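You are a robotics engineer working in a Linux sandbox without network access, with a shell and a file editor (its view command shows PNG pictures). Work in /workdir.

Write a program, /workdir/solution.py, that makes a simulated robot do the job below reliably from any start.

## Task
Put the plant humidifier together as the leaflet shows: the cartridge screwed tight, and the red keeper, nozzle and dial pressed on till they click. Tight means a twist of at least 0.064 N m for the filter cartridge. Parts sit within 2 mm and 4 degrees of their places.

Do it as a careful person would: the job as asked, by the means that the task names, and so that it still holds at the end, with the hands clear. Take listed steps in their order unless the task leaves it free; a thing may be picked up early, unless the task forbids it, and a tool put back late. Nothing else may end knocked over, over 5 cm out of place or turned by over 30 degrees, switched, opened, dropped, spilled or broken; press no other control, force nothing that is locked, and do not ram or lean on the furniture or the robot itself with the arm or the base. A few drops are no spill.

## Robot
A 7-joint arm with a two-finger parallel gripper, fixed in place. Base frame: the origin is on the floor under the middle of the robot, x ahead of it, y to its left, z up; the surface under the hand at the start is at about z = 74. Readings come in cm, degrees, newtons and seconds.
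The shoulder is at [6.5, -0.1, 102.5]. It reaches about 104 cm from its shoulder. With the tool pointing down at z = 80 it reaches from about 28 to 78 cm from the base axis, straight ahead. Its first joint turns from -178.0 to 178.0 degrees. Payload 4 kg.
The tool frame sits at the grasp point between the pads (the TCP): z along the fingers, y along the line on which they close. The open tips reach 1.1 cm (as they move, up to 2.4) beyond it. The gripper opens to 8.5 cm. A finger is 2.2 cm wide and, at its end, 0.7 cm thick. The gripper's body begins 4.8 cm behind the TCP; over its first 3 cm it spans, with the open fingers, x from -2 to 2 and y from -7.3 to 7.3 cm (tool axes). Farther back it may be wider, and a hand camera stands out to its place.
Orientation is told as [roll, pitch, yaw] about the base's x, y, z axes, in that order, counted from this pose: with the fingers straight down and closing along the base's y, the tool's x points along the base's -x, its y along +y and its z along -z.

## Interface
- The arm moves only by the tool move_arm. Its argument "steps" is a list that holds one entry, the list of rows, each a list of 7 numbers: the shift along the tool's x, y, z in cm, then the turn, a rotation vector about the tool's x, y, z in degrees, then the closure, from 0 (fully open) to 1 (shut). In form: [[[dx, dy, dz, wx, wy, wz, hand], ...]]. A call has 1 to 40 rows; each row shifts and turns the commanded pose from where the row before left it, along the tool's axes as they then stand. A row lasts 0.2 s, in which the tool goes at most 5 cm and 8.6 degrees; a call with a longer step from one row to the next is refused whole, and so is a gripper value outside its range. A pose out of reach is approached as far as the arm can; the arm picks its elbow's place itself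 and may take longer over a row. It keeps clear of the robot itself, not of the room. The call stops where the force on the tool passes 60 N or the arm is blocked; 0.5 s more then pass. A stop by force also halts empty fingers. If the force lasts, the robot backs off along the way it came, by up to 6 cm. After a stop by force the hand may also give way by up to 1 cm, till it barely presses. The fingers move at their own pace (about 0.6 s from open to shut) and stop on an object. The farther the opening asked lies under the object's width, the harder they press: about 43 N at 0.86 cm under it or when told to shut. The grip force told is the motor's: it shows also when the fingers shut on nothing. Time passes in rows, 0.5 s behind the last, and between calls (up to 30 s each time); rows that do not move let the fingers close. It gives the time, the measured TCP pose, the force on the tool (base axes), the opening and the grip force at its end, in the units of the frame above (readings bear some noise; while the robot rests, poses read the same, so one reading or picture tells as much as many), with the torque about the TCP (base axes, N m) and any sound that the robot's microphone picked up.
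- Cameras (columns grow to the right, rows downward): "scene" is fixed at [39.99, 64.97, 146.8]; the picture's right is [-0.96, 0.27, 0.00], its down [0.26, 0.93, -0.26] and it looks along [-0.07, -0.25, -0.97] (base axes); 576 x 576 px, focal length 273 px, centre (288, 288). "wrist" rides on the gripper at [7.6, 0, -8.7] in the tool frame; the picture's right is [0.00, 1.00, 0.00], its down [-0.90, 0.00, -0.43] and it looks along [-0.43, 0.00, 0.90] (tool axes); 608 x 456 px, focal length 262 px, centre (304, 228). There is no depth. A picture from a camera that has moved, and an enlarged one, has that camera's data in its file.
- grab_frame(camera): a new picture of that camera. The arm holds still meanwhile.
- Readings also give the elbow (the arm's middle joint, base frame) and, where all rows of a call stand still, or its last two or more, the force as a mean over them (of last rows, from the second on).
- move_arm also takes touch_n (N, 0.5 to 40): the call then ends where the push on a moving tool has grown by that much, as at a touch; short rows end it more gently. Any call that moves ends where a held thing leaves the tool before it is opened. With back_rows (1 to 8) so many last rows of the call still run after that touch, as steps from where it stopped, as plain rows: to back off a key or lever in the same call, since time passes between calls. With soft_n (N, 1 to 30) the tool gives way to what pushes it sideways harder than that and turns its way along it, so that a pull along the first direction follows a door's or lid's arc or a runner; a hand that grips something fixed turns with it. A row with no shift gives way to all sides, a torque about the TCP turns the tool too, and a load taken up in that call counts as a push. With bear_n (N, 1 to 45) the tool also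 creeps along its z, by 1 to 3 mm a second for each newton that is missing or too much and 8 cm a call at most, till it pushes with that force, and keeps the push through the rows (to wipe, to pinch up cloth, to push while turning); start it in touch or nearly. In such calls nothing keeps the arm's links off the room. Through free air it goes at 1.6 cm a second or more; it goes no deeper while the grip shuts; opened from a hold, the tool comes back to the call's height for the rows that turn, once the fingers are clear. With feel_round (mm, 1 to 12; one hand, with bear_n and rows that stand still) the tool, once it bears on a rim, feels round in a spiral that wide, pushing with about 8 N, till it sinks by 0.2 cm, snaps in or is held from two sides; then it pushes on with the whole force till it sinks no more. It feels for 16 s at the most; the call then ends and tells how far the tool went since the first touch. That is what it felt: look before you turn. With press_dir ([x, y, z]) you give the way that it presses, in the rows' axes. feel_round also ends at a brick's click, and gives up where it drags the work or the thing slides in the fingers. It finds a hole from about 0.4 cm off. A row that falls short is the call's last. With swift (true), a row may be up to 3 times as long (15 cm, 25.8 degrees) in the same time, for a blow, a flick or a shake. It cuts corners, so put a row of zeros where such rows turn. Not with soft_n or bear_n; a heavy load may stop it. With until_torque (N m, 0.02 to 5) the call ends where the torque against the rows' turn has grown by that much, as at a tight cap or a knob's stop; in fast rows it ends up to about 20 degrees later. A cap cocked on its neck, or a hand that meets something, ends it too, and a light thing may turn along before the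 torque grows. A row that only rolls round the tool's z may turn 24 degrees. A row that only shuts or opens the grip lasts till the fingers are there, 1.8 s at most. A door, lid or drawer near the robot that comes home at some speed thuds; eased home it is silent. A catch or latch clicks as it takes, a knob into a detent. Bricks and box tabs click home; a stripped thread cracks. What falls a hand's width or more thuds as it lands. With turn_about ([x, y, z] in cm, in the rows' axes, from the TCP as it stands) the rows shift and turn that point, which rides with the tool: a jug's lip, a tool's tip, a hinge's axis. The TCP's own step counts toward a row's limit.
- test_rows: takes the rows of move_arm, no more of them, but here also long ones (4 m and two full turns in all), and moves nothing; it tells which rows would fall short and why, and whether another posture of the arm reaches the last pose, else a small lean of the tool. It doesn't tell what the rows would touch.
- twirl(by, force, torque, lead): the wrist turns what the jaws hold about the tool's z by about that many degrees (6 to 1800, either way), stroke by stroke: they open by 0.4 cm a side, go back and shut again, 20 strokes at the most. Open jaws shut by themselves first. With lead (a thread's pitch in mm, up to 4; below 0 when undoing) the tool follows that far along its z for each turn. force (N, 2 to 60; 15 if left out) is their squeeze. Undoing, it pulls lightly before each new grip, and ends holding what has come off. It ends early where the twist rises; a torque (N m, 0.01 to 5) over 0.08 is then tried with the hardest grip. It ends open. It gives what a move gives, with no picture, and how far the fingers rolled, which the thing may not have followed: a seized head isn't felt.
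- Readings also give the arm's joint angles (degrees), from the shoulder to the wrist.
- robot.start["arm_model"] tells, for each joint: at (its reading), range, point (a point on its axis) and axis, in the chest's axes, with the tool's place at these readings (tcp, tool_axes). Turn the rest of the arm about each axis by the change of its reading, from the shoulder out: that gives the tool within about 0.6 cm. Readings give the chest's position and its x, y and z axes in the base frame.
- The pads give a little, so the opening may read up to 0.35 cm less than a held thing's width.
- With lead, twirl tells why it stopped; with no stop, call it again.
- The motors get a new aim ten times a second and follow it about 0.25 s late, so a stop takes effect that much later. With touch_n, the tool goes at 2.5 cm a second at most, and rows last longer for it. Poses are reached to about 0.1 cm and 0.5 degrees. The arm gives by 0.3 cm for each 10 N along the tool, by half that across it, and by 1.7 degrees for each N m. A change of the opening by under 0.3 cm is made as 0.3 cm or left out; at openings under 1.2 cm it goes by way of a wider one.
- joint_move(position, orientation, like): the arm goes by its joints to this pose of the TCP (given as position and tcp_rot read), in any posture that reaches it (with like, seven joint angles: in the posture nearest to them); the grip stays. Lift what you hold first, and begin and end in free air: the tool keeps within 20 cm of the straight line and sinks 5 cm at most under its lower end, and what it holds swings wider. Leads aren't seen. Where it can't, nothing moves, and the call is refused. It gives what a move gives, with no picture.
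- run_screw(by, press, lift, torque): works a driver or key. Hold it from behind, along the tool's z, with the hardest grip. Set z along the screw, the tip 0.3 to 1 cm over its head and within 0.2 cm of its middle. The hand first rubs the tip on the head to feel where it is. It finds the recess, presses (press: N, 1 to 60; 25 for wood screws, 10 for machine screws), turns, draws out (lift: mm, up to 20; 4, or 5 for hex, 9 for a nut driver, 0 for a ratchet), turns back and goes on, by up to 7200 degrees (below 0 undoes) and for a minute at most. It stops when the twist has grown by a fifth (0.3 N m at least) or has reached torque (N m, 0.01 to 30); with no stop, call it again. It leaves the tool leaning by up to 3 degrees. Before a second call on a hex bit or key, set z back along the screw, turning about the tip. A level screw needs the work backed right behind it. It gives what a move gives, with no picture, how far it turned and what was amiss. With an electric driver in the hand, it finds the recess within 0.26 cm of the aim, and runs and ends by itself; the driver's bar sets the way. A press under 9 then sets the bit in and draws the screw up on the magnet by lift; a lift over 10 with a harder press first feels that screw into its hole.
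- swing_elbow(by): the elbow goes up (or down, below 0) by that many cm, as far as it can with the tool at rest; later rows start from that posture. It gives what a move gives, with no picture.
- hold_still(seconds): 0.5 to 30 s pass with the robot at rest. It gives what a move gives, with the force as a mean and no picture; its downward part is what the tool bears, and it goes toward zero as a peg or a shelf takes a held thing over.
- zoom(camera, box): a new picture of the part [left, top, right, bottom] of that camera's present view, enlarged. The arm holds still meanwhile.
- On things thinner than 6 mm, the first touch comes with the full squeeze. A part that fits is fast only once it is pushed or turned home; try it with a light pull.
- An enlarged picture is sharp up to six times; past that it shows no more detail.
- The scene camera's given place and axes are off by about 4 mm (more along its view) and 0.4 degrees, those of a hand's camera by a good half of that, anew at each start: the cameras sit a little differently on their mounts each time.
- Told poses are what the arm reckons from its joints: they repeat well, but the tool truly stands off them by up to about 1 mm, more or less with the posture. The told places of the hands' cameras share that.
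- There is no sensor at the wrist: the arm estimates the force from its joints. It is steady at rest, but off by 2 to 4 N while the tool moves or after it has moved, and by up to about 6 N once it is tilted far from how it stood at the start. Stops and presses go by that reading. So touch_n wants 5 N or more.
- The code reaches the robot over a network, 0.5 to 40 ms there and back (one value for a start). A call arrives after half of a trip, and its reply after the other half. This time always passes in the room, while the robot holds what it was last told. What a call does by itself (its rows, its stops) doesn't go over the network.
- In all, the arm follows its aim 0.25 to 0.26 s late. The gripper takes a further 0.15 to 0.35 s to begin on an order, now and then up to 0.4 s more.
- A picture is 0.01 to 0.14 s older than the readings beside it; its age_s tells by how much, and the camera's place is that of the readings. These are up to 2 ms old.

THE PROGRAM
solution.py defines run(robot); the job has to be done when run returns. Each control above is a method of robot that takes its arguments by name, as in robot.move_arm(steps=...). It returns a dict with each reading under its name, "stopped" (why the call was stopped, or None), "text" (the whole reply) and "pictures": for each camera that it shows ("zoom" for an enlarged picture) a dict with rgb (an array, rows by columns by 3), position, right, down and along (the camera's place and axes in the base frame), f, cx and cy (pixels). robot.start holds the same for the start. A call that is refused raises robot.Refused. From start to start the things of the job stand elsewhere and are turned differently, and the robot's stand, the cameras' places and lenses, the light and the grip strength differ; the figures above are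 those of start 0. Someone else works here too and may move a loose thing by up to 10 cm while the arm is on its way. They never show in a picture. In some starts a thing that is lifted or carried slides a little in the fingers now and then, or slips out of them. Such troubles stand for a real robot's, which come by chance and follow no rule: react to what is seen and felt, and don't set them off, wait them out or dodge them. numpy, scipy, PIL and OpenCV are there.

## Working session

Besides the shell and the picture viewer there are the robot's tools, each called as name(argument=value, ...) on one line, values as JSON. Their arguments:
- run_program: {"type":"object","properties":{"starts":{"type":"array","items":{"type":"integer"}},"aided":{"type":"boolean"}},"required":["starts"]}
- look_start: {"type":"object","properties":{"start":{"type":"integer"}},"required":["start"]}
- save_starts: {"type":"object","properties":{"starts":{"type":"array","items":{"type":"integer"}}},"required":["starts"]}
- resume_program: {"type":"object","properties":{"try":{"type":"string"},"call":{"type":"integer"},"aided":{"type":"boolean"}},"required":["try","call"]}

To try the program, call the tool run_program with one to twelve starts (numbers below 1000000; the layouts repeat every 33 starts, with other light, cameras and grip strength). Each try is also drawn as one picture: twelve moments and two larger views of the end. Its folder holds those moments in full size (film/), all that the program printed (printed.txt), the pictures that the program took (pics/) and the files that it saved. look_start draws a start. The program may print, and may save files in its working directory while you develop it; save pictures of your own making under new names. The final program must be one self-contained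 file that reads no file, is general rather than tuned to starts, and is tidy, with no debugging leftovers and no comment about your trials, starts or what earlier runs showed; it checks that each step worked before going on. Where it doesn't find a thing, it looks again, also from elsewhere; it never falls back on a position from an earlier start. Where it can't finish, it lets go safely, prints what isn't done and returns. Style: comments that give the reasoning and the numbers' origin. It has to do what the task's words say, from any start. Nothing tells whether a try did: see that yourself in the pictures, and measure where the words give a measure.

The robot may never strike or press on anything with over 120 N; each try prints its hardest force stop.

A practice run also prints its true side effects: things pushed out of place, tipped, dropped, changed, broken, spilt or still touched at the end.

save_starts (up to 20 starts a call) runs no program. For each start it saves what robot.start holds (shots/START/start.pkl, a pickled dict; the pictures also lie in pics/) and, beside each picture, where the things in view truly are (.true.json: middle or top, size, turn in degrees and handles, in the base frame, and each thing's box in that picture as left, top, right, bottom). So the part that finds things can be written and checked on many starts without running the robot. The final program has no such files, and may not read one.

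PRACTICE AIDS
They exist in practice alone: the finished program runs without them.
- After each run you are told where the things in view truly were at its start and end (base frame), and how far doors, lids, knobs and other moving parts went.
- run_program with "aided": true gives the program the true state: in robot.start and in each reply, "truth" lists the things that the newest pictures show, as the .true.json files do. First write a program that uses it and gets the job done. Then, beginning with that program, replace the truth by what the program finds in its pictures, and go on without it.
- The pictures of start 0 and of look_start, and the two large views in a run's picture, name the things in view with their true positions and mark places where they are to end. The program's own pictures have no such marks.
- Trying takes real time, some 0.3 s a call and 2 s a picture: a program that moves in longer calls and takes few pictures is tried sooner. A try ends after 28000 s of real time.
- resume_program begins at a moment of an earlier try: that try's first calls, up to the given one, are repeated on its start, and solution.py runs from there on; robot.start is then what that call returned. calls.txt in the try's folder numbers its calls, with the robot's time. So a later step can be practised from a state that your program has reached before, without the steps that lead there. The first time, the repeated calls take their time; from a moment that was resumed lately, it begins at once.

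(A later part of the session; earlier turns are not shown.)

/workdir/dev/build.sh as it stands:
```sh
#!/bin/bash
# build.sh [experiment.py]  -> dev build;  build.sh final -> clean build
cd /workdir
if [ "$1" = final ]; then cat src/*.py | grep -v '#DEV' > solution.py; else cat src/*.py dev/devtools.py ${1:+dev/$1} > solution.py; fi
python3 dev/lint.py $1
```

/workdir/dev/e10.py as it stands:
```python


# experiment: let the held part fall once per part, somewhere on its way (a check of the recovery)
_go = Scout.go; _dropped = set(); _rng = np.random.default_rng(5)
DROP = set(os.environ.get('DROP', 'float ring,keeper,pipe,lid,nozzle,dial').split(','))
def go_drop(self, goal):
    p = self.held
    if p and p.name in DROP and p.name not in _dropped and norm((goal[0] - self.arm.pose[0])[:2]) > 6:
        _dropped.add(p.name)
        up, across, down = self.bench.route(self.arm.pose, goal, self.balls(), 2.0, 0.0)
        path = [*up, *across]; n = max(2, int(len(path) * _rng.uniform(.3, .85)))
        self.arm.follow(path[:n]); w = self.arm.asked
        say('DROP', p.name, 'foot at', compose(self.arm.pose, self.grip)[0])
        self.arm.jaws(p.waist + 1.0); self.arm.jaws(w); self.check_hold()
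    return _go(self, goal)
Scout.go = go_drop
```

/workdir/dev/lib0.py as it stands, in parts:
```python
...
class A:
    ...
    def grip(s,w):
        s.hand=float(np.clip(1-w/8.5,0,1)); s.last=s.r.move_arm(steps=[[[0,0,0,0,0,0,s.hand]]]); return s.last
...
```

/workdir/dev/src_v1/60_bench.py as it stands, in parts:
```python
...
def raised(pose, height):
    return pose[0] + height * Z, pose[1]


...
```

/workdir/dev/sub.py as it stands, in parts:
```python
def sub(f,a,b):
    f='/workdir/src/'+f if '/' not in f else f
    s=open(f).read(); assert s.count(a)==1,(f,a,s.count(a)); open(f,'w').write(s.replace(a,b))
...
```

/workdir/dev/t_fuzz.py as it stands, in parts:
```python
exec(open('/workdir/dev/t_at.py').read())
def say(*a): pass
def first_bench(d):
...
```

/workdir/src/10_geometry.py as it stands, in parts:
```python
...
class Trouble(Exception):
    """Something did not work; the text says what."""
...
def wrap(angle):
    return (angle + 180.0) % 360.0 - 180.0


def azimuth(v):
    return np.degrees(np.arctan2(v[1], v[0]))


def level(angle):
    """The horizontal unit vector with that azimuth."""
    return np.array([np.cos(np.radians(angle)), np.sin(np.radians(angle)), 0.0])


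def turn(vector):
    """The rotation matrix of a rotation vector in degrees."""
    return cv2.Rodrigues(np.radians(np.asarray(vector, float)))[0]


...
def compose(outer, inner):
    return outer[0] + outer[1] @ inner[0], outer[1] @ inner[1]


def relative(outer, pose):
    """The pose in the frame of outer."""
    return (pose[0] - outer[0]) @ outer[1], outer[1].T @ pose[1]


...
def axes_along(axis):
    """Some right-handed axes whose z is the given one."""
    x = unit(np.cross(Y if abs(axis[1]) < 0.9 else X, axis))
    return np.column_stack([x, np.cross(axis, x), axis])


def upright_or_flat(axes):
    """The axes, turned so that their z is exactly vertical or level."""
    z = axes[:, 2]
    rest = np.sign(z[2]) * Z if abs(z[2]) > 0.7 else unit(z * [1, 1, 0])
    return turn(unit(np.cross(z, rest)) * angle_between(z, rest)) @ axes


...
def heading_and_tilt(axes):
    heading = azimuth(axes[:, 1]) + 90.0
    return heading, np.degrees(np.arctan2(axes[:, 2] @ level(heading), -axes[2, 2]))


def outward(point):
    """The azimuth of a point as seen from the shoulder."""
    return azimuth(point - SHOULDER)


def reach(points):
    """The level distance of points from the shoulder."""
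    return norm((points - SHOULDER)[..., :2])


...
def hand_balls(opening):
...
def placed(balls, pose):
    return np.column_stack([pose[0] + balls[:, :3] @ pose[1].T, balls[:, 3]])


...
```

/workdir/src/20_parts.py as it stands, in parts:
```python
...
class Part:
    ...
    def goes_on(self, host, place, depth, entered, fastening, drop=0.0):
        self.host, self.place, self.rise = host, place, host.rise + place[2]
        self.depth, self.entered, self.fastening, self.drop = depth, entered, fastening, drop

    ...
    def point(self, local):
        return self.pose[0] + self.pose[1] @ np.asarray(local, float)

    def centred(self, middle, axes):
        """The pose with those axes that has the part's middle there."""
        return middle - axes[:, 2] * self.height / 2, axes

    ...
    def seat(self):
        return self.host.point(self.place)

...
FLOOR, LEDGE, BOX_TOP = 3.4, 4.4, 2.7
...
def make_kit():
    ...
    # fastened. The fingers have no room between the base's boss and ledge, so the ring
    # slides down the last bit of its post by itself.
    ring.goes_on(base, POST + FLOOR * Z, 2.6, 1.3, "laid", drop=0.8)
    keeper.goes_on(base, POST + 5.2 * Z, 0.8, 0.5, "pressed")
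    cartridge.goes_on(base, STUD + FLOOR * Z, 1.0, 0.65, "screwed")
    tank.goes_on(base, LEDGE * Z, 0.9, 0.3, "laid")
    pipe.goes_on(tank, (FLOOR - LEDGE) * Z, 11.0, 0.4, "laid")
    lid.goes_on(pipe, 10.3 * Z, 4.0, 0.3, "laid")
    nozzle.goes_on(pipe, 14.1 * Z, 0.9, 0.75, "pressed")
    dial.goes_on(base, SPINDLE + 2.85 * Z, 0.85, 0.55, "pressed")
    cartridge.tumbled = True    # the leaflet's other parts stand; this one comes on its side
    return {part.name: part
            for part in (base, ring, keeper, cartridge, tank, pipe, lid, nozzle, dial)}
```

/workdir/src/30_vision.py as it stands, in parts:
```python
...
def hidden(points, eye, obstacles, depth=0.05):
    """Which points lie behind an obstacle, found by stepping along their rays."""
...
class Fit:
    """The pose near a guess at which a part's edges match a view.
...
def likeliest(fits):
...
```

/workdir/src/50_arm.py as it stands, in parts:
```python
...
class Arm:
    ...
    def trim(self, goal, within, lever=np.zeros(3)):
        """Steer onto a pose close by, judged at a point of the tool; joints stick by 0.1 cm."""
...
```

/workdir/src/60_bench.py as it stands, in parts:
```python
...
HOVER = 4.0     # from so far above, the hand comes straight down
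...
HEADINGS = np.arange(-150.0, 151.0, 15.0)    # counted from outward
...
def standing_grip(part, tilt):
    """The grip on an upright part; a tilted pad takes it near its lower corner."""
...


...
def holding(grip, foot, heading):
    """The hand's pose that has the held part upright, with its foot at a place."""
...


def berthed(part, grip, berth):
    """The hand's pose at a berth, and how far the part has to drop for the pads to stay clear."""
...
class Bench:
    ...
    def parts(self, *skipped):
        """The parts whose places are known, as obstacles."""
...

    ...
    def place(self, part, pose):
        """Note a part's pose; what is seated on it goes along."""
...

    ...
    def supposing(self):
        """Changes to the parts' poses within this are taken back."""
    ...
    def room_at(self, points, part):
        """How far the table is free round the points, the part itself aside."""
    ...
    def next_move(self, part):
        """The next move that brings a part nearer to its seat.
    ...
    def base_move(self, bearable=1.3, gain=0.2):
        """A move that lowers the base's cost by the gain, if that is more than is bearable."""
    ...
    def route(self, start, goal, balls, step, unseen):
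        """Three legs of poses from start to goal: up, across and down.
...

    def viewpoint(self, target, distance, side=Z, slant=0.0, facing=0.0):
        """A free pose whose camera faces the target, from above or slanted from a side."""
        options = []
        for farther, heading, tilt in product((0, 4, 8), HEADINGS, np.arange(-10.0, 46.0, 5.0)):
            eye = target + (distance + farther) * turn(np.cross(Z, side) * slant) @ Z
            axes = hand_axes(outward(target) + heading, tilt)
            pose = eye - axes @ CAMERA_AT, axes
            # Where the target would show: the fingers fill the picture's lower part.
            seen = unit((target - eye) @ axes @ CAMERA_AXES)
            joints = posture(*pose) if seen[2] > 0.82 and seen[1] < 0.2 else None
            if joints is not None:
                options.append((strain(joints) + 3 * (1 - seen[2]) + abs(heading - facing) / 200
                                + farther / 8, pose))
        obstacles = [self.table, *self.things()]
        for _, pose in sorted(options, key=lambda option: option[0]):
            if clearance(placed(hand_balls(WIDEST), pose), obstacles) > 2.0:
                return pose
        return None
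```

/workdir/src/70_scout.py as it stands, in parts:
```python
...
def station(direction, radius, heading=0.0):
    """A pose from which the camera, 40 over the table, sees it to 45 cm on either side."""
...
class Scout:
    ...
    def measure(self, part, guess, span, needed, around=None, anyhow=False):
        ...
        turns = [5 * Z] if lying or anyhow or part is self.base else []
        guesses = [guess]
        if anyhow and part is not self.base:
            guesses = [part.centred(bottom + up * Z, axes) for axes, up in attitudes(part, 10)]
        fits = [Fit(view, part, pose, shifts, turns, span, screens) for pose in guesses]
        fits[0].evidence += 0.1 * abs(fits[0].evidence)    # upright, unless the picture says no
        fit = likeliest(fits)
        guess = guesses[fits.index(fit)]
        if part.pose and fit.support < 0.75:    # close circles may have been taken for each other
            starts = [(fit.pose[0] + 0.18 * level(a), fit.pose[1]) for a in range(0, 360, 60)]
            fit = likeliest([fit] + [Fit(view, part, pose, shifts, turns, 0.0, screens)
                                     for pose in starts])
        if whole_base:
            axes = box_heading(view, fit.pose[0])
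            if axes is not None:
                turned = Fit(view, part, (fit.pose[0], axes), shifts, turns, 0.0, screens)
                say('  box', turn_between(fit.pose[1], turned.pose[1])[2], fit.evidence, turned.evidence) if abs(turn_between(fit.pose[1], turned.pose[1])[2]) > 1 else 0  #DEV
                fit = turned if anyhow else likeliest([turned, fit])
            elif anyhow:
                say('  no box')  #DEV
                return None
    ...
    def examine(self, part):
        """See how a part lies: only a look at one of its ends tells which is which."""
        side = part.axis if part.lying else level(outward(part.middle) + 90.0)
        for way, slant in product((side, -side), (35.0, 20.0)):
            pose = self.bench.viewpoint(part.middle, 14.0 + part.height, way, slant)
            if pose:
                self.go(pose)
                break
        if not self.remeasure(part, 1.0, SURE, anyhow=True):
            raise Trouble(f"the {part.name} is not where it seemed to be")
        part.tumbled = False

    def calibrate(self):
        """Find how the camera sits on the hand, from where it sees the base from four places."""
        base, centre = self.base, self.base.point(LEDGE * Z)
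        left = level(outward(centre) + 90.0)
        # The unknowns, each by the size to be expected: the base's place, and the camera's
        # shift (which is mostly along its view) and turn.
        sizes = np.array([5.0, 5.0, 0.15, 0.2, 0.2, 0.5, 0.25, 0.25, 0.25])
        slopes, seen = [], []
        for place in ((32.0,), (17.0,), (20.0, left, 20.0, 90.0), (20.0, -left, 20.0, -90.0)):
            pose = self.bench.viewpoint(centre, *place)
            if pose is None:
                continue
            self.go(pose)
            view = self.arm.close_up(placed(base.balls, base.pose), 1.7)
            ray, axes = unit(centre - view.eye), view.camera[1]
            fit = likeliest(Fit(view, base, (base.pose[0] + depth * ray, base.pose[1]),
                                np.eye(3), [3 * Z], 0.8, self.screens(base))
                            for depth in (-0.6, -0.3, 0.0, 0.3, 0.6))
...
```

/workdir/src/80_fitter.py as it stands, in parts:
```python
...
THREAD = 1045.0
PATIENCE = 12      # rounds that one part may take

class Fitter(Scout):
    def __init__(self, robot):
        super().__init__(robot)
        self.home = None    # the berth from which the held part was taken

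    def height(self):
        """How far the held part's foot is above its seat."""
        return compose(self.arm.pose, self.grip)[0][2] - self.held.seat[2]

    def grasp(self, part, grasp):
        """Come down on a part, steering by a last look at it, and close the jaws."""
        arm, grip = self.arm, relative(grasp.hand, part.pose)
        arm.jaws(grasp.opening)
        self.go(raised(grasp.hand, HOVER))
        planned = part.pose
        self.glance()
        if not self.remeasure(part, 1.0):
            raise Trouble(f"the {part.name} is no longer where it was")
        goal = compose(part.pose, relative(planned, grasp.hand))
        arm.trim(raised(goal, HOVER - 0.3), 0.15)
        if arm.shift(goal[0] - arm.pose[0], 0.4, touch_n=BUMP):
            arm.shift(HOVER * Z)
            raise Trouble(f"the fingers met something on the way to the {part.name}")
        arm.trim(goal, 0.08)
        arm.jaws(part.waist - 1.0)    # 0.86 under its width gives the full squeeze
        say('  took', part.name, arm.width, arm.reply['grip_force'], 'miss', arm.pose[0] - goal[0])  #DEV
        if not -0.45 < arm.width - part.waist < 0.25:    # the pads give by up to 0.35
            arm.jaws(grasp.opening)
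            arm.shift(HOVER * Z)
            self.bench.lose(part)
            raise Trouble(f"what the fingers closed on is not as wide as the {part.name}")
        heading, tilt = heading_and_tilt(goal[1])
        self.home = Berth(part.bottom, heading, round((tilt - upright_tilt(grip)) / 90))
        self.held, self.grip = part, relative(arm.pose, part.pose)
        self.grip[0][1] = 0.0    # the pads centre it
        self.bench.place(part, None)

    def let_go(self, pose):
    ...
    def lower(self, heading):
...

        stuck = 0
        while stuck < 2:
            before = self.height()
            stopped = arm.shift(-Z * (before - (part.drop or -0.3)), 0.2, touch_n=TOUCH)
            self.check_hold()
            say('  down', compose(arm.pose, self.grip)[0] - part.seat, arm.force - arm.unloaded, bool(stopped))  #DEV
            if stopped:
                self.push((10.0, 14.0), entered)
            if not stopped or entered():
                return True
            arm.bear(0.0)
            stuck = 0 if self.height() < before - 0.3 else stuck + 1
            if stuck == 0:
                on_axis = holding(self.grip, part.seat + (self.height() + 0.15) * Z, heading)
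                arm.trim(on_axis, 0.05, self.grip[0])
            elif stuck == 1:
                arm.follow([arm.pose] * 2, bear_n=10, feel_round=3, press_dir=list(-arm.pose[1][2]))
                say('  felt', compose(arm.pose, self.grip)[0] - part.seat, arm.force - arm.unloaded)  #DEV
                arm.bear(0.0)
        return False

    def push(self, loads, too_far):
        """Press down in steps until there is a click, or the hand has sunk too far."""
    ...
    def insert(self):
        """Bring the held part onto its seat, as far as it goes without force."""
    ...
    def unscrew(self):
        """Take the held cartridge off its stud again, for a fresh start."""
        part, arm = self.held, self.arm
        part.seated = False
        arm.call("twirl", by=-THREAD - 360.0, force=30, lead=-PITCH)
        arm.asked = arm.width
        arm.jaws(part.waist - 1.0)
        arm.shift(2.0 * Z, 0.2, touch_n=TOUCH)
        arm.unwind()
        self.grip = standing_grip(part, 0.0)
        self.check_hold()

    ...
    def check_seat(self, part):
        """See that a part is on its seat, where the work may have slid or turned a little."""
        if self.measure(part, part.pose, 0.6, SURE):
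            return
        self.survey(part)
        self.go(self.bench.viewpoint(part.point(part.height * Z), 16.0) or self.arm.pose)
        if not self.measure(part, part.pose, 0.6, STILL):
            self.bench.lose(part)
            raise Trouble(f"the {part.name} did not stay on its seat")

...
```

```bash
cd /workdir; cat > /tmp/ed.py <<'E'
import sys; sys.path.insert(0,'/workdir/dev')
from sub import *
sub('80_fitter.py','''        self.home = None    # the berth from which the held part was taken

    def height(self):
        """How far the held part's foot is above its seat."""
        return compose(self.arm.pose, self.grip)[0][2] - self.held.seat[2]
''','''        self.home = self.first_grip = None    # where and how the held part was taken

    def height(self):
        """How far the held part's foot is above its seat.

        It may have slid down between the pads; if it seems to have risen, the picture errs.
        """
        foot = min(compose(self.arm.pose, grip)[0][2] for grip in (self.grip, self.first_grip))
        return foot - self.held.seat[2]
''')
sub('80_fitter.py',"""        self.grip[0][1] = 0.0    # the pads centre it
""","""        self.grip[0][1] = 0.0    # the pads centre it
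        self.first_grip = self.grip
""")
sub('80_fitter.py',"        self.grip = standing_grip(part, 0.0)\n","        self.grip = self.first_grip = standing_grip(part, 0.0)\n")
sub('80_fitter.py',"""                self.push((10.0, 14.0), entered)
""","""                self.push((10.0, 14.0, 18.0)[:2 + (part.fastening == "pressed")], entered)
""")
sub('80_fitter.py',"""                on_axis = holding(self.grip, part.seat + (self.height() + 0.15) * Z, heading)
                arm.trim(on_axis, 0.05, self.grip[0])
""","""                on_axis = np.array([*part.seat[:2], compose(arm.pose, self.grip)[0][2] + 0.15])
                arm.trim(holding(self.grip, on_axis, heading), 0.05, self.grip[0])
""")
sub('20_parts.py','nozzle.goes_on(pipe, 14.1 * Z, 0.9, 0.75, "pressed")','nozzle.goes_on(pipe, 14.1 * Z, 0.9, 0.7, "pressed")')
sub('20_parts.py','"""Parts of"""' if False else '''    def centred(self, middle, axes):''','''    def centred(self, middle, axes):''')
sub('70_scout.py',"""        if part.pose and fit.support < 0.75:    # close circles may have been taken for each other
            starts = [(fit.pose[0] + 0.18 * level(a), fit.pose[1]) for a in range(0, 360, 60)]
            fit = likeliest([fit] + [Fit(view, part, pose, shifts, turns, 0.0, screens)
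                                     for pose in starts])
""","""        foot, axes = fit.pose
        if abs(axes[2, 2]) < 0.5 and part.height > 5.0:    # a long part needs a finer heading
            starts = [part.centred(foot + axes[:, 2] * part.height / 2, turn(Z * angle) @ axes)
                      for angle in (-6.0, -4.0, -2.0, 2.0, 4.0, 6.0)]
            fit = likeliest([fit, *(Fit(view, part, s, shifts, turns, span, screens) for s in starts)])
        elif part.pose and fit.support < 0.75:    # close circles may have been taken for each other
            starts = [(foot + 0.18 * level(angle), axes) for angle in range(0, 360, 60)]
            fit = likeliest([fit, *(Fit(view, part, s, shifts, turns, 0.0, screens) for s in starts)])
""")
sub('60_bench.py','''    def viewpoint(self, target, distance, side=Z, slant=0.0, facing=0.0):
        """A free pose whose camera faces the target, from above or slanted from a side."""
        options = []
        for farther, heading, tilt in product((0, 4, 8), HEADINGS, np.arange(-10.0, 46.0, 5.0)):
''','''    def viewpoint(self, part, height, distance, side=Z, slant=0.0, facing=0.0):
        """A free pose whose camera sees a point of a part's axis, from above or slanted to a side."""
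        target, way = part.point(height * Z), turn(np.cross(Z, side) * slant) @ Z
        if hidden(target[None], target + distance * way, self.parts(part))[0]:
            return None
        options = []
        for farther, heading, tilt in product((0, 4, 8), HEADINGS, np.arange(-10.0, 46.0, 5.0)):
''')
sub('60_bench.py',"eye = target + (distance + farther) * turn(np.cross(Z, side) * slant) @ Z","eye = target + (distance + farther) * way")
sub('70_scout.py',"self.bench.viewpoint(part.middle, 14.0 + part.height, way, slant)","self.bench.viewpoint(part, part.height / 2, 14.0 + part.height, way, slant)")
sub('70_scout.py',"self.bench.viewpoint(centre, *place)","self.bench.viewpoint(base, LEDGE, *place)")
sub('80_fitter.py',"self.bench.viewpoint(part.point(part.height * Z), 16.0)","self.bench.viewpoint(part, part.height, 16.0)")
E
python3 /tmp/ed.py; dev/build.sh; cat > dev/t_fuzz2.py <<'E'
import sys; argv=sys.argv; sys.argv=argv[:1]
exec(open('/workdir/dev/t_fuzz.py').read().split("if __name__")[0])
def finish(b,part):
    log=[]; hand=station(outward(b.base.pose[0]),52)
    for i in range(7):
        move=b.next_move(part); p=move.part; grip=relative(move.grasp.hand,p.pose)
        b.route(hand,raised(move.grasp.hand,HOVER),hand_balls(move.grasp.opening),3.5,0)
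        b.place(p,None); balls=np.vstack([hand_balls(p.waist),placed(p.balls,grip)])
        log.append('%s%.0f'%('' if p is part else p.name,heading_and_tilt(move.grasp.hand[1])[1]))
        if not move.berth: return log
        goal,drop=berthed(p,grip,move.berth); b.route(move.grasp.hand,raised(goal,2),balls,2.,0)
        foot,axes=compose(goal,grip); b.place(p,(foot-drop*Z,upright_or_flat(axes))); log[-1]+='q%d'%move.berth.quarters
    raise Trouble('loop %s'%log)
for d in argv[2:]:
    b=first_bench(d); m=b.base_move()
    if m: b.place(b.base,compose(berthed(b.base,relative(m.grasp.hand,b.base.pose),m.berth)[0],relative(m.grasp.hand,b.base.pose))); b.base.pose=(b.base.pose[0]*[1,1,0]+74*Z,b.base.pose[1])
    rng=np.random.default_rng([int(argv[1]),int(d.split('start')[1])])
    for part in b.steps:
        home=part.pose; hm=part.bottom
        for way in ('lying','lying','flipped') if part.radius<4 else ():
            for _ in range(99):
                at=hm+(b.base.pose[0]-hm)*rng.uniform(0,.8)+rng.uniform(0,8)*level(rng.uniform(0,360)); at[2]=74
                pose=part.centred(at+Z*part.radius,axes_along(level(rng.uniform(0,360)))) if way=='lying' else part.centred(at+Z*part.height/2,turn(180*X))
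                if b.room_at(placed(part.balls,pose)[:,:3]*[1,1,0]+74*Z,part).min()>1: break
            part.pose=pose; t=time.time(); info='r=%.0f a=%.0f'%(reach(part.middle),wrap(azimuth(part.axis)-outward(part.middle)))
            with b.supposing():
                try: r=' '.join(finish(b,part))
                except Trouble as e: r='FAIL %s'%e
            print(d[5:],part.name,way,info,r,'%.0fs'%(time.time()-t),flush=True)
        part.pose=(part.seat,np.eye(3)); part.seated=part.done=True
E
export OMP_NUM_THREADS=1 OPENBLAS_NUM_THREADS=1
(timeout 400 python3 dev/t_fuzz2.py 0 runs/023_start{1,5,6} > v/f0.txt 2>&1 & timeout 400 python3 dev/t_fuzz2.py 0 runs/025_start{12,14,17} > v/f1.txt 2>&1; wait); cat v/f0.txt v/f1.txt | sort -k2,3 -s | cut -c1-130
```

```text
NO ATTR view __dict__ 2037
023_start1 cartridge flipped r=44 a=-128 -50q-1 -45q0 0 3s
023_start5 cartridge flipped r=51 a=-132 -30q-1 40q0 0 4s
023_start6 cartridge flipped r=63 a=-150 -25q-1 40q0 0 3s
025_start12 cartridge flipped r=38 a=-123 -50q-1 40q0 0 2s
025_start14 cartridge flipped r=38 a=-133 -50q-1 40q0 0 3s
025_start17 cartridge flipped r=50 a=-151 -50q-1 -30q0 0 2s
023_start1 cartridge lying r=44 a=133 -45q0 0 1s
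023_start1 cartridge lying r=43 a=58 -5q-1 40q0 0 2s
023_start5 cartridge lying r=47 a=-111 -30q0 0 1s
023_start5 cartridge lying r=51 a=-121 -25q0 0 1s
023_start6 cartridge lying r=56 a=139 -25q0 0 1s
023_start6 cartridge lying r=65 a=-105 -15q1 -25q0 0 2s
025_start12 cartridge lying r=44 a=-89 40q0 0 1s
025_start12 cartridge lying r=40 a=118 -50q0 0 1s
025_start14 cartridge lying r=36 a=-45 -25q0 0 1s
025_start14 cartridge lying r=40 a=-144 -30q0 0 1s
025_start17 cartridge lying r=53 a=-48 0q-1 40q0 0 2s
025_start17 cartridge lying r=49 a=51 -30q0 0 1s
023_start1 dial flipped r=51 a=-121 -50q-1 55q0 -25 4s
023_start5 dial flipped r=58 a=-152 50q1 60q0 -20 3s
023_start6 dial flipped r=42 a=-141 -50q-1 60q0 -30 3s
025_start12 dial flipped r=41 a=-135 -50q-1 60q0 -20 3s
025_start14 dial flipped r=65 a=-148 -50q-1 60q0 -15 5s
025_start17 dial flipped r=67 a=-125 50q1 60q0 -20 3s
023_start1 dial lying r=51 a=127 FAIL the hand cannot get at the dial 0s
023_start1 dial lying r=57 a=62 -50q1 55q0 -25 3s
023_start5 dial lying r=54 a=-128 -50q0 15 2s
023_start5 dial lying r=58 a=165 0q1 60q0 -20 2s
023_start6 dial lying r=40 a=-10 -45q0 15 1s
023_start6 dial lying r=42 a=16 -5q-1 60q0 -30 2s
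025_start12 dial lying r=49 a=-61 -50q0 -20 1s
025_start12 dial lying r=47 a=-109 -50q0 -20 2s
025_start14 dial lying r=63 a=-134 FAIL the hand cannot get at the dial 0s
025_start14 dial lying r=69 a=-67 0q-1 60q0 -20 3s
025_start17 dial lying r=68 a=51 0q-1 60q0 -20 3s
025_start17 dial lying r=69 a=-162 FAIL the hand cannot get at the dial 0s
023_start1 float ring lying r=48 a=-48 -20q1 55q0 -5 6s
023_start1 float ring lying r=49 a=5 tank0q0 0q-1 50q0 -5 4s
023_start1 float ring flipped r=47 a=-138 -50q-1 55q0 -5 4s
023_start5 float ring lying r=52 a=103 -50q0 -5 2s
023_start5 float ring lying r=58 a=-152 -5q1 65q0 -5 2s
023_start5 float ring flipped r=50 a=-112 -50q-1 65q0 -5 5s
023_start6 float ring lying r=54 a=138 -50q0 5 2s
023_start6 float ring lying r=54 a=145 -50q0 5 2s
023_start6 float ring flipped r=56 a=-148 -50q-1 65q0 -10 4s
025_start12 float ring lying r=47 a=96 -25q1 65q0 -5 10s
025_start12 float ring lying r=46 a=-93 -35q-1 55q0 -5 5s
025_start12 float ring flipped r=49 a=-131 -40q-1 65q0 -5 5s
025_start14 float ring lying r=59 a=61 -30q1 65q0 -10 6s
025_start14 float ring lying r=56 a=38 -40q1 60q0 0 4s
025_start14 float ring flipped r=65 a=-133 50q1 60q0 0 5s
025_start17 float ring lying r=53 a=44 0q-1 65q0 -5 3s
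025_start17 float ring lying r=58 a=-96 50q0 -5 2s
025_start17 float ring flipped r=52 a=-110 -50q-1 65q0 -5 4s
023_start1 keeper flipped r=68 a=-139 50q1 55q0 -5 4s
023_start5 keeper flipped r=57 a=-136 -50q-1 65q0 0 4s
023_start6 keeper flipped r=51 a=-134 -50q-1 65q0 0 4s
025_start12 keeper flipped r=45 a=-142 base0q0 -50q-1 50q0 -5 5s
025_start14 keeper flipped r=46 a=-141 -50q-1 65q0 -5 4s
025_start17 keeper flipped r=51 a=-143 -50q-1 65q0 0 4s
023_start1 keeper lying r=71 a=-57 10q-1 55q0 -5 6s
023_start1 keeper lying r=68 a=12 0q-1 55q0 -5 3s
023_start5 keeper lying r=48 a=-65 50q0 0 2s
023_start5 keeper lying r=56 a=172 0q1 60q0 0 3s
023_start6 keeper lying r=47 a=-104 0q1 65q0 0 4s
023_start6 keeper lying r=50 a=-94 -20q1 65q0 0 4s
025_start12 keeper lying r=46 a=-54 0q-1 60q0 -5 8s
025_start12 keeper lying r=47 a=138 -50q0 0 1s
025_start14 keeper lying r=50 a=116 -10q1 65q0 0 6s
025_start14 keeper lying r=51 a=-113 -40q-1 65q0 0 2s
025_start17 keeper lying r=58 a=179 5q1 65q0 0 3s
025_start17 keeper lying r=56 a=21 0q-1 65q0 0 3s
023_start1 nozzle flipped r=58 a=-117 40q1 -40q0 0 4s
023_start5 nozzle flipped r=56 a=-117 40q1 40q0 5 2s
023_start6 nozzle flipped r=53 a=-131 -50q-1 40q0 0 3s
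025_start12 nozzle flipped r=51 a=-126 40q1 -40q0 0 4s
025_start14 nozzle flipped r=43 a=-129 -40q-1 -40q0 0 3s
025_start17 nozzle flipped r=55 a=-126 40q1 40q0 5 2s
023_start1 nozzle lying r=70 a=-80 0q-1 -40q0 0 2s
023_start1 nozzle lying r=65 a=-106 40q0 0 1s
023_start5 nozzle lying r=55 a=85 -5q1 40q0 5 3s
023_start5 nozzle lying r=53 a=19 0q-1 40q0 5 2s
023_start6 nozzle lying r=48 a=-180 0q1 40q0 0 2s
023_start6 nozzle lying r=54 a=46 -5q1 40q0 0 2s
025_start12 nozzle lying r=44 a=133 -40q0 0 1s
025_start12 nozzle lying r=43 a=-94 dial-5q0 -40q0 0 3s
025_start14 nozzle lying r=37 a=165 -5q1 -40q0 0 2s
025_start14 nozzle lying r=42 a=-36 -40q0 0 1s
025_start17 nozzle lying r=50 a=143 -40q0 5 1s
025_start17 nozzle lying r=50 a=-66 -40q0 5 1s
023_start1 pipe flipped r=72 a=-116 40q1 -30q0 0 3s
023_start5 pipe flipped r=74 a=-122 45q1 25q0 10 3s
023_start6 pipe flipped r=63 a=-133 50q1 25q0 5 3s
025_start12 pipe flipped r=52 a=-115 50q1 25q0 0 3s
025_start14 pipe flipped r=70 a=-124 40q1 25q0 0 3s
025_start17 pipe flipped r=70 a=-119 45q1 25q0 10 3s
023_start1 pipe lying r=67 a=11 nozzle-10q0 0q-1 -35q0 0 3s
023_start1 pipe lying r=74 a=140 25q0 0 1s
023_start5 pipe lying r=72 a=96 10q1 25q0 10 2s
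023_start5 pipe lying r=75 a=128 25q0 10 1s
023_start6 pipe lying r=68 a=-88 25q0 5 2s
023_start6 pipe lying r=73 a=91 FAIL loop ['lid0q0', 'nozzle0q0', 'nozzle0q0', 'nozzle0q0', 'nozzle0q0', 'nozzle0q0', 'nozzle0q0']
025_start12 pipe lying r=56 a=-153 -35q0 0 2s
025_start12 pipe lying r=50 a=141 25q0 0 1s
025_start14 pipe lying r=71 a=-102 35q0 0 1s
025_start14 pipe lying r=67 a=44 0q-1 25q0 0 3s
025_start17 pipe lying r=72 a=102 25q0 10 1s
025_start17 pipe lying r=77 a=-9 20q-1 25q0 10 2s
```

```bash
cd /workdir; sed -i 's/^PATIENCE = 12/PATIENCE = 12/' src/80_fitter.py; dev/build.sh e10.py
```

```text
NO ATTR view __dict__ 2037
```

run_program(starts=[13,0,2,3], aided=true)

```text
start 13: the program ran to its end; ended at 1336 s after 814 calls; force stops 0; side effects: none; picture: runs/027_start13/film.png
truly, at the start (base frame, cm): humidifier base middle [55.7, 37.1, 77.0], turned -57.0 degrees; float ring middle [45.8, 22.0, 74.7], turned 175.0 degrees; humidifier tank middle [37.0, 52.2, 79.0], turned -116.0 degrees; mist pipe middle [79.6, 33.8, 81.5], turned 151.0 degrees; tank lid middle [67.8, 26.3, 75.4], turned 133.0 degrees; float keeper middle [58.1, 16.9, 74.7], turned -179.0 degrees; filter cartridge middle [32.8, 34.1, 75.3], turned -134.0 degrees; mist nozzle middle [64.3, 15.0, 75.3], turned -150.0 degrees; mist dial middle [44.4, 41.4, 74.9], turned 32.0 degrees
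truly, at the end (base frame, cm): humidifier base middle [55.6, 37.4, 77.0], turned -62.0 degrees; humidifier tank middle [57.8, 38.5, 83.4], turned -139.0 degrees; mist pipe middle [68.2, 38.8, 75.4], turned 30.0 degrees; tank lid middle [55.0, 22.5, 75.4], turned 136.0 degrees; mist nozzle middle [64.3, 15.0, 75.3], turned -150.0 degrees; mist dial middle [44.4, 41.4, 74.9], turned 32.0 degrees
At the float ring: the float ring slipped out of the fingers.
At the keeper: the keeper slipped out of the fingers.
At the cartridge: what the fingers closed on is not as wide as the cartridge.
At the pipe: the pipe slipped out of the fingers.
At the pipe: the lid slipped out of the fingers.
Not done: pipe, lid, nozzle, dial.

start 0: the program ran to its end; ended at 696 s after 429 calls; force stops 0; side effects: none; picture: runs/027_start0/film.png
truly, at the start (base frame, cm): humidifier base middle [35.5, 51.0, 77.0], turned -48.0 degrees; float ring middle [21.0, 43.7, 74.7], turned -84.0 degrees; humidifier tank middle [28.3, 64.7, 79.0], turned 41.0 degrees; mist pipe middle [64.3, 35.1, 81.5], turned 152.0 degrees; tank lid middle [45.0, 34.4, 75.4], turned 16.0 degrees; float keeper middle [21.9, 57.1, 74.7], turned 119.0 degrees; filter cartridge middle [40.3, 23.3, 75.3], turned 123.0 degrees; mist nozzle middle [53.3, 47.1, 75.3], turned -151.0 degrees; mist dial middle [69.9, 48.2, 74.9], turned -4.0 degrees; heat sink middle [6.4, 65.5, 75.5], turned 135.0 degrees; thumb knob middle [18.9, 69.5, 75.3], turned 135.0 degrees; heat sink middle [12.0, 71.1, 75.5], turned 135.0 degrees; light module middle [-1.8, 64.9, 74.9], turned 135.0 degrees; lamp shade middle [17.3, 76.7, 76.2], turned 135.0 degrees; thumb knob middle [24.2, 74.8, 75.3], turned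 135.0 degrees
truly, at the end (base frame, cm): humidifier base middle [44.0, 51.1, 77.0], turned -56.0 degrees; float ring middle [44.3, 55.1, 78.1], turned -37.0 degrees; humidifier tank middle [28.3, 64.7, 79.0], turned 41.0 degrees; mist pipe middle [64.3, 35.1, 81.5], turned 152.0 degrees; tank lid middle [45.0, 34.4, 75.4], turned 16.0 degrees; float keeper middle [31.8, 55.7, 74.7], turned 117.0 degrees; filter cartridge middle [40.3, 23.3, 75.3], turned 123.0 degrees; mist nozzle middle [53.3, 47.1, 75.3], turned -151.0 degrees; mist dial middle [69.9, 48.2, 74.9], turned -4.0 degrees; heat sink middle [6.4, 65.5, 75.5], turned 135.0 degrees; thumb knob middle [18.9, 69.5, 75.3], turned 135.0 degrees
At the float ring: the base is not where it was.
At the float ring: the float ring slipped out of the fingers.
At the keeper: the keeper slipped out of the fingers.
At the keeper: the base has been moved.
At the keeper: the base has been moved.
At the keeper: the base has been moved.
At the keeper: the base has been moved.
At the keeper: the base has been moved.
At the keeper: the base has been moved.
At the keeper: the base has been moved.
At the keeper: the base has been moved.
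At the keeper: the base has been moved.
At the keeper: the base has been moved.
At the keeper: the base has been moved.
Not done: keeper, cartridge, tank, pipe, lid, nozzle, dial.

start 2: the program ran to its end; ended at 1784 s after 913 calls; force stops 0; side effects: hu chimney on the floor; picture: runs/027_start2/film.png
truly, at the start (base frame, cm): humidifier base middle [43.1, 50.1, 77.0], turned -45.0 degrees; float ring middle [38.9, 36.6, 74.7], turned -81.0 degrees; humidifier tank middle [36.2, 63.3, 79.0], turned -128.0 degrees; mist pipe middle [63.4, 41.1, 81.5], turned 116.0 degrees; tank lid middle [46.9, 30.2, 75.4], turned -131.0 degrees; float keeper middle [39.3, 24.2, 74.7], turned -5.0 degrees; filter cartridge middle [33.7, 42.6, 75.3], turned -49.0 degrees; mist nozzle middle [27.2, 56.6, 75.3], turned -104.0 degrees; mist dial middle [17.9, 41.1, 74.9], turned -93.0 degrees; white name label middle [67.9, 14.8, 78.7], turned -45.0 degrees; purple name label middle [72.1, 19.1, 78.7], turned -45.0 degrees; label holder middle [70.0, 17.0, 75.5], turned -45.0 degrees; purple corm cup middle [72.7, 7.2, 77.6], turned -125.0 degrees; white corm cup middle [79.1, 13.6, 77.6], turned 175.0 degrees
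truly, at the end (base frame, cm): humidifier base middle [43.0, 51.1, 77.0], turned -60.0 degrees; humidifier tank middle [45.1, 52.3, 83.4], turned -140.0 degrees; tank lid middle [46.9, 30.2, 75.4], turned -131.0 degrees; mist nozzle middle [27.2, 56.6, 75.3], turned -104.0 degrees; mist dial middle [17.9, 41.1, 74.9], turned -93.0 degrees; white name label middle [67.9, 14.8, 78.7], turned -45.0 degrees; purple name label middle [72.1, 19.1, 78.7], turned -45.0 degrees; label holder middle [70.0, 17.0, 75.5], turned -45.0 degrees; purple corm cup middle [72.7, 7.2, 77.6], turned -125.0 degrees; white corm cup middle [79.1, 13.6, 77.6], turned 175.0 degrees
At the float ring: the float ring slipped out of the fingers.
At the keeper: the keeper slipped out of the fingers.
At the pipe: the pipe slipped out of the fingers.
At the pipe: the base has been moved.
At the pipe: the pipe slipped out of the fingers.
At the pipe: the pipe is nowhere to be seen.
At the pipe: the pipe is nowhere to be seen.
At the pipe: the pipe is nowhere to be seen.
At the pipe: the pipe is nowhere to be seen.
At the pipe: the pipe is nowhere to be seen.
At the pipe: the pipe is nowhere to be seen.
At the pipe: the pipe is nowhere to be seen.
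At the pipe: the pipe is no longer where it was.
Not done: pipe, lid, nozzle, dial.

start 3: the program ran to its end; ended at 792 s after 642 calls; force stops 0; side effects: none; picture: runs/027_start3/film.png
truly, at the start (base frame, cm): humidifier base middle [27.7, 38.6, 77.0], turned -134.0 degrees; float ring middle [57.3, 38.7, 74.7], turned 49.0 degrees; humidifier tank middle [42.6, 42.5, 79.0], turned -136.0 degrees; mist pipe middle [62.2, 18.3, 81.5], turned 133.0 degrees; tank lid middle [55.0, 26.4, 75.4], turned -129.0 degrees; float keeper middle [34.6, 23.2, 74.7], turned -121.0 degrees; filter cartridge middle [39.4, 26.6, 75.3], turned 133.0 degrees; mist nozzle middle [65.9, 32.6, 75.3], turned 42.0 degrees; mist dial middle [43.7, 19.1, 74.9], turned -69.0 degrees; heat sink middle [10.0, 54.9, 75.5], turned 135.0 degrees; light module middle [1.7, 54.3, 74.9], turned 135.0 degrees; heat sink middle [15.5, 60.5, 75.5], turned 135.0 degrees; thumb knob middle [22.4, 58.9, 75.3], turned 135.0 degrees
truly, at the end (base frame, cm): humidifier base middle [27.7, 38.6, 77.0], turned -134.0 degrees; float ring middle [44.6, 40.3, 78.0], turned 161.0 degrees; humidifier tank middle [42.6, 42.5, 79.0], turned -136.0 degrees; mist pipe middle [62.2, 18.3, 81.5], turned 133.0 degrees; tank lid middle [55.0, 26.4, 75.4], turned -129.0 degrees; float keeper middle [34.6, 23.2, 74.7], turned -121.0 degrees; filter cartridge middle [39.4, 26.6, 75.3], turned 133.0 degrees; mist nozzle middle [65.9, 32.6, 75.3], turned 42.0 degrees; mist dial middle [43.7, 19.1, 74.9], turned -69.0 degrees; thumb knob middle [22.4, 58.9, 75.3], turned 135.0 degrees; heat sink middle [10.0, 54.9, 75.5], turned 135.0 degrees; heat sink middle [15.5, 60.5, 75.5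], turned 135.0 degrees; thumb knob middle [27.7, 64.2, 75.3], turned 135.0 degrees
At the float ring: the float ring slipped out of the fingers.
At the float ring: the float ring is nowhere to be seen.
At the float ring: the float ring is nowhere to be seen.
At the float ring: the float ring is nowhere to be seen.
At the float ring: the float ring is nowhere to be seen.
At the float ring: the float ring is nowhere to be seen.
At the float ring: the float ring is nowhere to be seen.
At the float ring: the float ring is nowhere to be seen.
At the float ring: the float ring is nowhere to be seen.
At the float ring: the float ring is nowhere to be seen.
At the float ring: the float ring is nowhere to be seen.
At the float ring: the float ring is nowhere to be seen.
Not done: float ring, keeper, cartridge, tank, pipe, lid, nozzle, dial.
```

```bash
cd /workdir; awk '/DROP keeper/{f=1} f{print; if(++n>36) exit}' runs/027_start0/log.txt | sed 's/  */ /g' | cut -c1-170; echo; awk '/DROP pipe/{f=1} f{print}' runs/027_start13/log.txt | grep -v "station\|across\|REJECT" | grep "pipe\|move\|TROUBLE" | sed 's/  */ /g' | cut -c1-150 | head -40
```

```text
 194 DROP keeper foot at [30.78 56.75 84.34]
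 195 < 281.00 [30.77, 56.72, 87.13] [0.0, 4.8, -105.1] F [-1.45, -1.16, -0.27] M [0.22, -0.14, -0.02] w 2.37 0.00 ['heard: thud']
 198 TROUBLE the keeper slipped out of the fingers 
 201 TRUTH moved float keeper [21.9, 57.1, 74.7] [31.8, 55.7, 74.7] last seen at call 180
 201 station 56.01 42.07 0.34 missing ['keeper']
 202 measure #73 base sup 0.78 fill 0.81/0.14 moved [-0.03 0.08 0. ] turn -0.0 ERR [0.18 0.24 0.04] ang 0 tilt 0
 203 measure #74 cartridge sup 0.84 fill 0.94/0.00 moved [-0.02 0.07 0. ] turn 0.0 ERR [0.03 0.14 0.03] ang 0 tilt 90
 204 measure #75 tank sup 0.72 fill 0.94/0.00 moved [-0.07 0.06 0. ] turn 0.0 ERR [0.06 0.29 0.04] ang 0 tilt 0
 205 measure #76 pipe sup 0.77 fill 0.94/0.00 moved [-0. 0.08 0. ] turn 0.0 ERR [0.28 0.01 0.04] ang 0 tilt 0
 206 measure #77 lid sup 0.87 fill 1.00/0.00 moved [-0.02 0.07 0. ] turn 0.0 ERR [0.11 0.16 0.04] ang 0 tilt 0
 207 measure #78 nozzle sup 0.65 fill 1.00/0.00 moved [-0.03 0.09 0. ] turn 0.0 ERR [0.2 0.22 0.09] ang 0 tilt 0
 208 measure #79 dial sup 0.71 fill 0.99/0.00 moved [-0.02 0.11 0. ] turn 0.0 ERR [0.38 0.21 0.04] ang 0 tilt 0
 209 measure #80 keeper sup 0.89 fill 1.00/0.00 moved [-0.02 0.01 0. ] turn 2.9 ERR [0.1 0.26 0.04] ang 90 tilt 90
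 211 across 18 [ 56. 38. -23. 60. 24. 84. 93.] off [-11. 2. -23. -1. 14. 3. -9.]
 217 measure #82 keeper sup 0.91 fill 1.00/0.00 moved [-0.05 -0.1 0. ] turn 2.7 ERR [0.05 0.16 0.04] ang 90 tilt 90
 217 move keeper 2.24 tilt -50.00 [22.02 54.7 74.04]
 221 across 9 [107. 50. 33. 108. 86. 18. 36.] off [ 22. 4. 33. 1. -10. -23. -0.]
 226 glance base
 227 box -82.15 113.02 -77.62
 227 measure #84 base sup 0.47 fill 0.41/0.40 moved [ 0.29 -0.08 0. ] turn 1.1 ERR [0.47 0.15 0.04] ang 1 tilt 0 REJECT
 227 TROUBLE the base has been moved 
 230 across 24 [ 73. -5. 18. 124. 4. 31. -3.] off [19. -1. 18. 1. 4. -0. -3.]
 231 station 54.49 41.94 0.36 missing ['base', 'float ring']
 232 measure #86 keeper sup 0.90 fill 1.00/0.00 moved [0.09 0.04 0. ] turn 0.4 ERR [0.13 0.21 0.04] ang 90 tilt 90
 233 measure #87 cartridge sup 0.81 fill 0.94/0.00 moved [ 0.01 -0.06 0. ] turn 0.1 ERR [0.04 0.08 0.03] ang 0 tilt 90
 234 measure #88 tank sup 0.78 fill 0.91/0.00 moved [ 0.04 -0.04 0. ] turn 0.0 ERR [0.11 0.26 0.04] ang 0 tilt 0
 235 measure #89 pipe sup 0.82 fill 0.99/0.00 moved [ 0.01 -0.07 0. ] turn 0.0 ERR [ 0.29 -0.05 0.04] ang 0 tilt 0
 236 measure #90 lid sup 0.87 fill 1.00/0.00 moved [ 0.01 -0.06 0. ] turn 0.0 ERR [0.12 0.1 0.04] ang 0 tilt 0
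 237 measure #91 nozzle sup 0.61 fill 1.00/0.00 moved [ 0.01 -0.09 0. ] turn 0.0 ERR [0.21 0.12 0.09] ang 0 tilt 0
 238 measure #92 dial sup 0.71 fill 0.99/0.00 moved [ 0. -0.1 0. ] turn 0.0 ERR [0.38 0.11 0.04] ang 0 tilt 0
 239 box -146.65 448.71 731.90
 239 measure #93 base sup 0.75 fill 0.89/0.13 moved [-0.08 -0.18 0. ] turn -146.2 ERR [0.19 0.16 0.04] ang -0 tilt 0
 239 move keeper 2.27 tilt -50.00 [22.07 54.69 74.04]
 245 glance base
 246 box -81.22 87.29 -53.34
 246 measure #96 base sup 0.46 fill 0.42/0.41 moved [0.24 0.17 0. ] turn 3.0 ERR [0.43 0.33 0.04] ang 3 tilt 0 REJECT
 246 TROUBLE the base has been moved 

 430 DROP pipe foot at [79.63 33.84 91.1 ]
 434 TROUBLE the pipe slipped out of the fingers 
 440 measure #138 base sup 0.81 fill 0.37/0.00 moved [-0.04 -0.07 0. ] turn 0.2 ERR [0.24 0.03 0.03] ang -1 tilt 0
 441 measure #139 lid sup 0.92 fill 1.00/0.00 moved [ 0.01 -0.04 0. ] turn 0.0 ERR [0.16 0.03 0.03] ang 0 tilt 0
 442 measure #140 nozzle sup 0.84 fill 1.00/0.00 moved [ 0.02 -0.02 0. ] turn 0.0 ERR [0.07 0.04 0.08] ang 0 tilt 0
 443 measure #141 dial sup 0.80 fill 1.00/0.00 moved [ 0.05 -0. 0. ] turn 0.0 ERR [0.16 0.18 0.03] ang 0 tilt 0
 444 measure #142 pipe sup 0.81 fill 0.81/0.00 moved [-0.19 0.5 0. ] turn 0.7 ERR [0.12 0.1 0.01] ang 91 tilt 90
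 450 measure #144 pipe sup 0.74 fill 0.90/0.00 moved [-0.07 -0.08 0. ] turn 0.6 ERR [0.05 0.02 0.01] ang 91 tilt 90
 450 move lid 0.02 tilt 0.00 [55.11 22.46 74.03]
 459 measure #147 lid sup 0.85 fill 0.91/0.00 moved [-0.09 -0.03 0. ] turn 0.0 ERR [0.07 0.01 0.03] ang 0 tilt 0
 471 TROUBLE the lid slipped out of the fingers 
 475 measure #149 base sup 0.89 fill 0.22/0.00 moved [-0.06 0.25 0. ] turn 1.5 ERR [0.18 0.27 0.03] ang 0 tilt 0
 476 measure #150 pipe sup 0.79 fill 0.82/0.00 moved [0.7 0.47 0. ] turn 0.1 ERR [0.14 0.09 0.01] ang 91 tilt 90
 477 measure #151 nozzle sup 0.84 fill 1.00/0.00 moved [0.01 0.02 0. ] turn 0.0 ERR [0.08 0.06 0.08] ang 0 tilt 0
 478 measure #152 dial sup 0.82 fill 0.98/0.00 moved [0.02 0.04 0. ] turn 0.0 ERR [0.18 0.22 0.03] ang 0 tilt 0
 479 measure #153 lid sup 0.93 fill 1.00/0.00 moved [ 0.04 -0.02 0. ] turn 0.0 ERR [0.18 0.11 0.03] ang 0 tilt 0
 479 move lid 0.02 tilt 0.00 [55.03 22.63 74.03]
 488 measure #156 lid sup 0.85 fill 0.71/0.00 moved [-0.13 -0.05 0. ] turn 0.0 ERR [0.05 0.06 0.03] ang 0 tilt 0
 499 grip #157 lid sup 0.79 fill None moved [-0.02 0.01 0.06] turn 0.1 ERR [-0. 0.09 0.12] ang 0 tilt 0
 511 measure #159 base sup 0.90 fill 0.21/0.00 moved [ 0. -0.05 0. ] turn -0.1 ERR [0.18 0.22 0.03] ang 0 tilt 0
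 512 measure #160 pipe sup 0.78 fill 0.85/0.00 moved [-0.02 -0.02 0. ] turn 0.0 ERR [0.12 0.07 0.01] ang 91 tilt 90
 513 measure #161 nozzle sup 0.72 fill 1.00/0.00 moved [ 0. -0.01 0. ] turn 0.0 ERR [0.08 0.04 0.08] ang 0 tilt 0
 514 measure #162 dial sup 0.81 fill 0.99/0.00 moved [-0.02 -0.03 0. ] turn 0.0 ERR [0.16 0.19 0.03] ang 0 tilt 0
 514 move lid 0.00 tilt 0.00 [55.04 22.6 74.03]
 523 measure #165 lid sup 0.85 fill 0.83/0.00 moved [0.07 0.02 0. ] turn 0.0 ERR [-0. 0.05 0.03] ang 0 tilt 0
 534 grip #166 lid sup 0.80 fill None moved [0.01 0.04 0.05] turn 0.1 ERR [0.02 0.07 0.07] ang 0 tilt 0
 550 measure #168 base sup 0.90 fill 0.20/0.00 moved [-0.03 -0.03 0. ] turn -0.0 ERR [0.16 0.19 0.03] ang 0 tilt 0
 551 measure #169 pipe sup 0.79 fill 0.86/0.00 moved [-0.03 -0.04 0. ] turn 0.0 ERR [0.09 0.03 0.01] ang 91 tilt 90
 552 measure #170 nozzle sup 0.73 fill 1.00/0.00 moved [-0.03 -0.02 0. ] turn 0.0 ERR [0.05 0.02 0.08] ang 0 tilt 0
 553 measure #171 dial sup 0.84 fill 0.98/0.00 moved [-0.02 -0.04 0. ] turn 0.0 ERR [0.14 0.15 0.03] ang 0 tilt 0
 553 move lid 0.00 tilt 0.00 [55.05 22.6 74.03]
 562 measure #174 lid sup 0.86 fill 0.86/0.00 moved [0.06 0.05 0. ] turn 0.0 ERR [0. 0.06 0.03] ang 0 tilt 0
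 571 grip #175 lid sup 0.79 fill None moved [-0. 0.02 0.01] turn 0.1 ERR [0. 0.05 0.08] ang 0 tilt 0
 583 measure #177 base sup 0.87 fill 0.20/0.00 moved [0.05 0.07 0. ] turn -0.1 ERR [0.21 0.26 0.03] ang 0 tilt 0
 584 measure #178 pipe sup 0.79 fill 0.86/0.00 moved [0.07 0.08 0. ] turn 0.1 ERR [0.16 0.11 0.01] ang 91 tilt 90
 585 measure #179 nozzle sup 0.78 fill 1.00/0.00 moved [0.04 0.08 0. ] turn 0.0 ERR [0.09 0.1 0.08] ang 0 tilt 0
 586 measure #180 dial sup 0.83 fill 0.99/0.00 moved [0.05 0.1 0. ] turn 0.0 ERR [0.19 0.25 0.03] ang 0 tilt 0
 586 move lid 0.00 tilt 0.00 [55.04 22.62 74.03]
 595 measure #183 lid sup 0.85 fill 0.75/0.00 moved [0.06 0.06 0. ] turn 0.0 ERR [0. 0.05 0.03] ang 0 tilt 0
 602 grip #184 lid sup 0.79 fill None moved [-0. 0.02 0.04] turn 0.2 ERR [-0.01 0.04 0.08] ang 0 tilt 0
```

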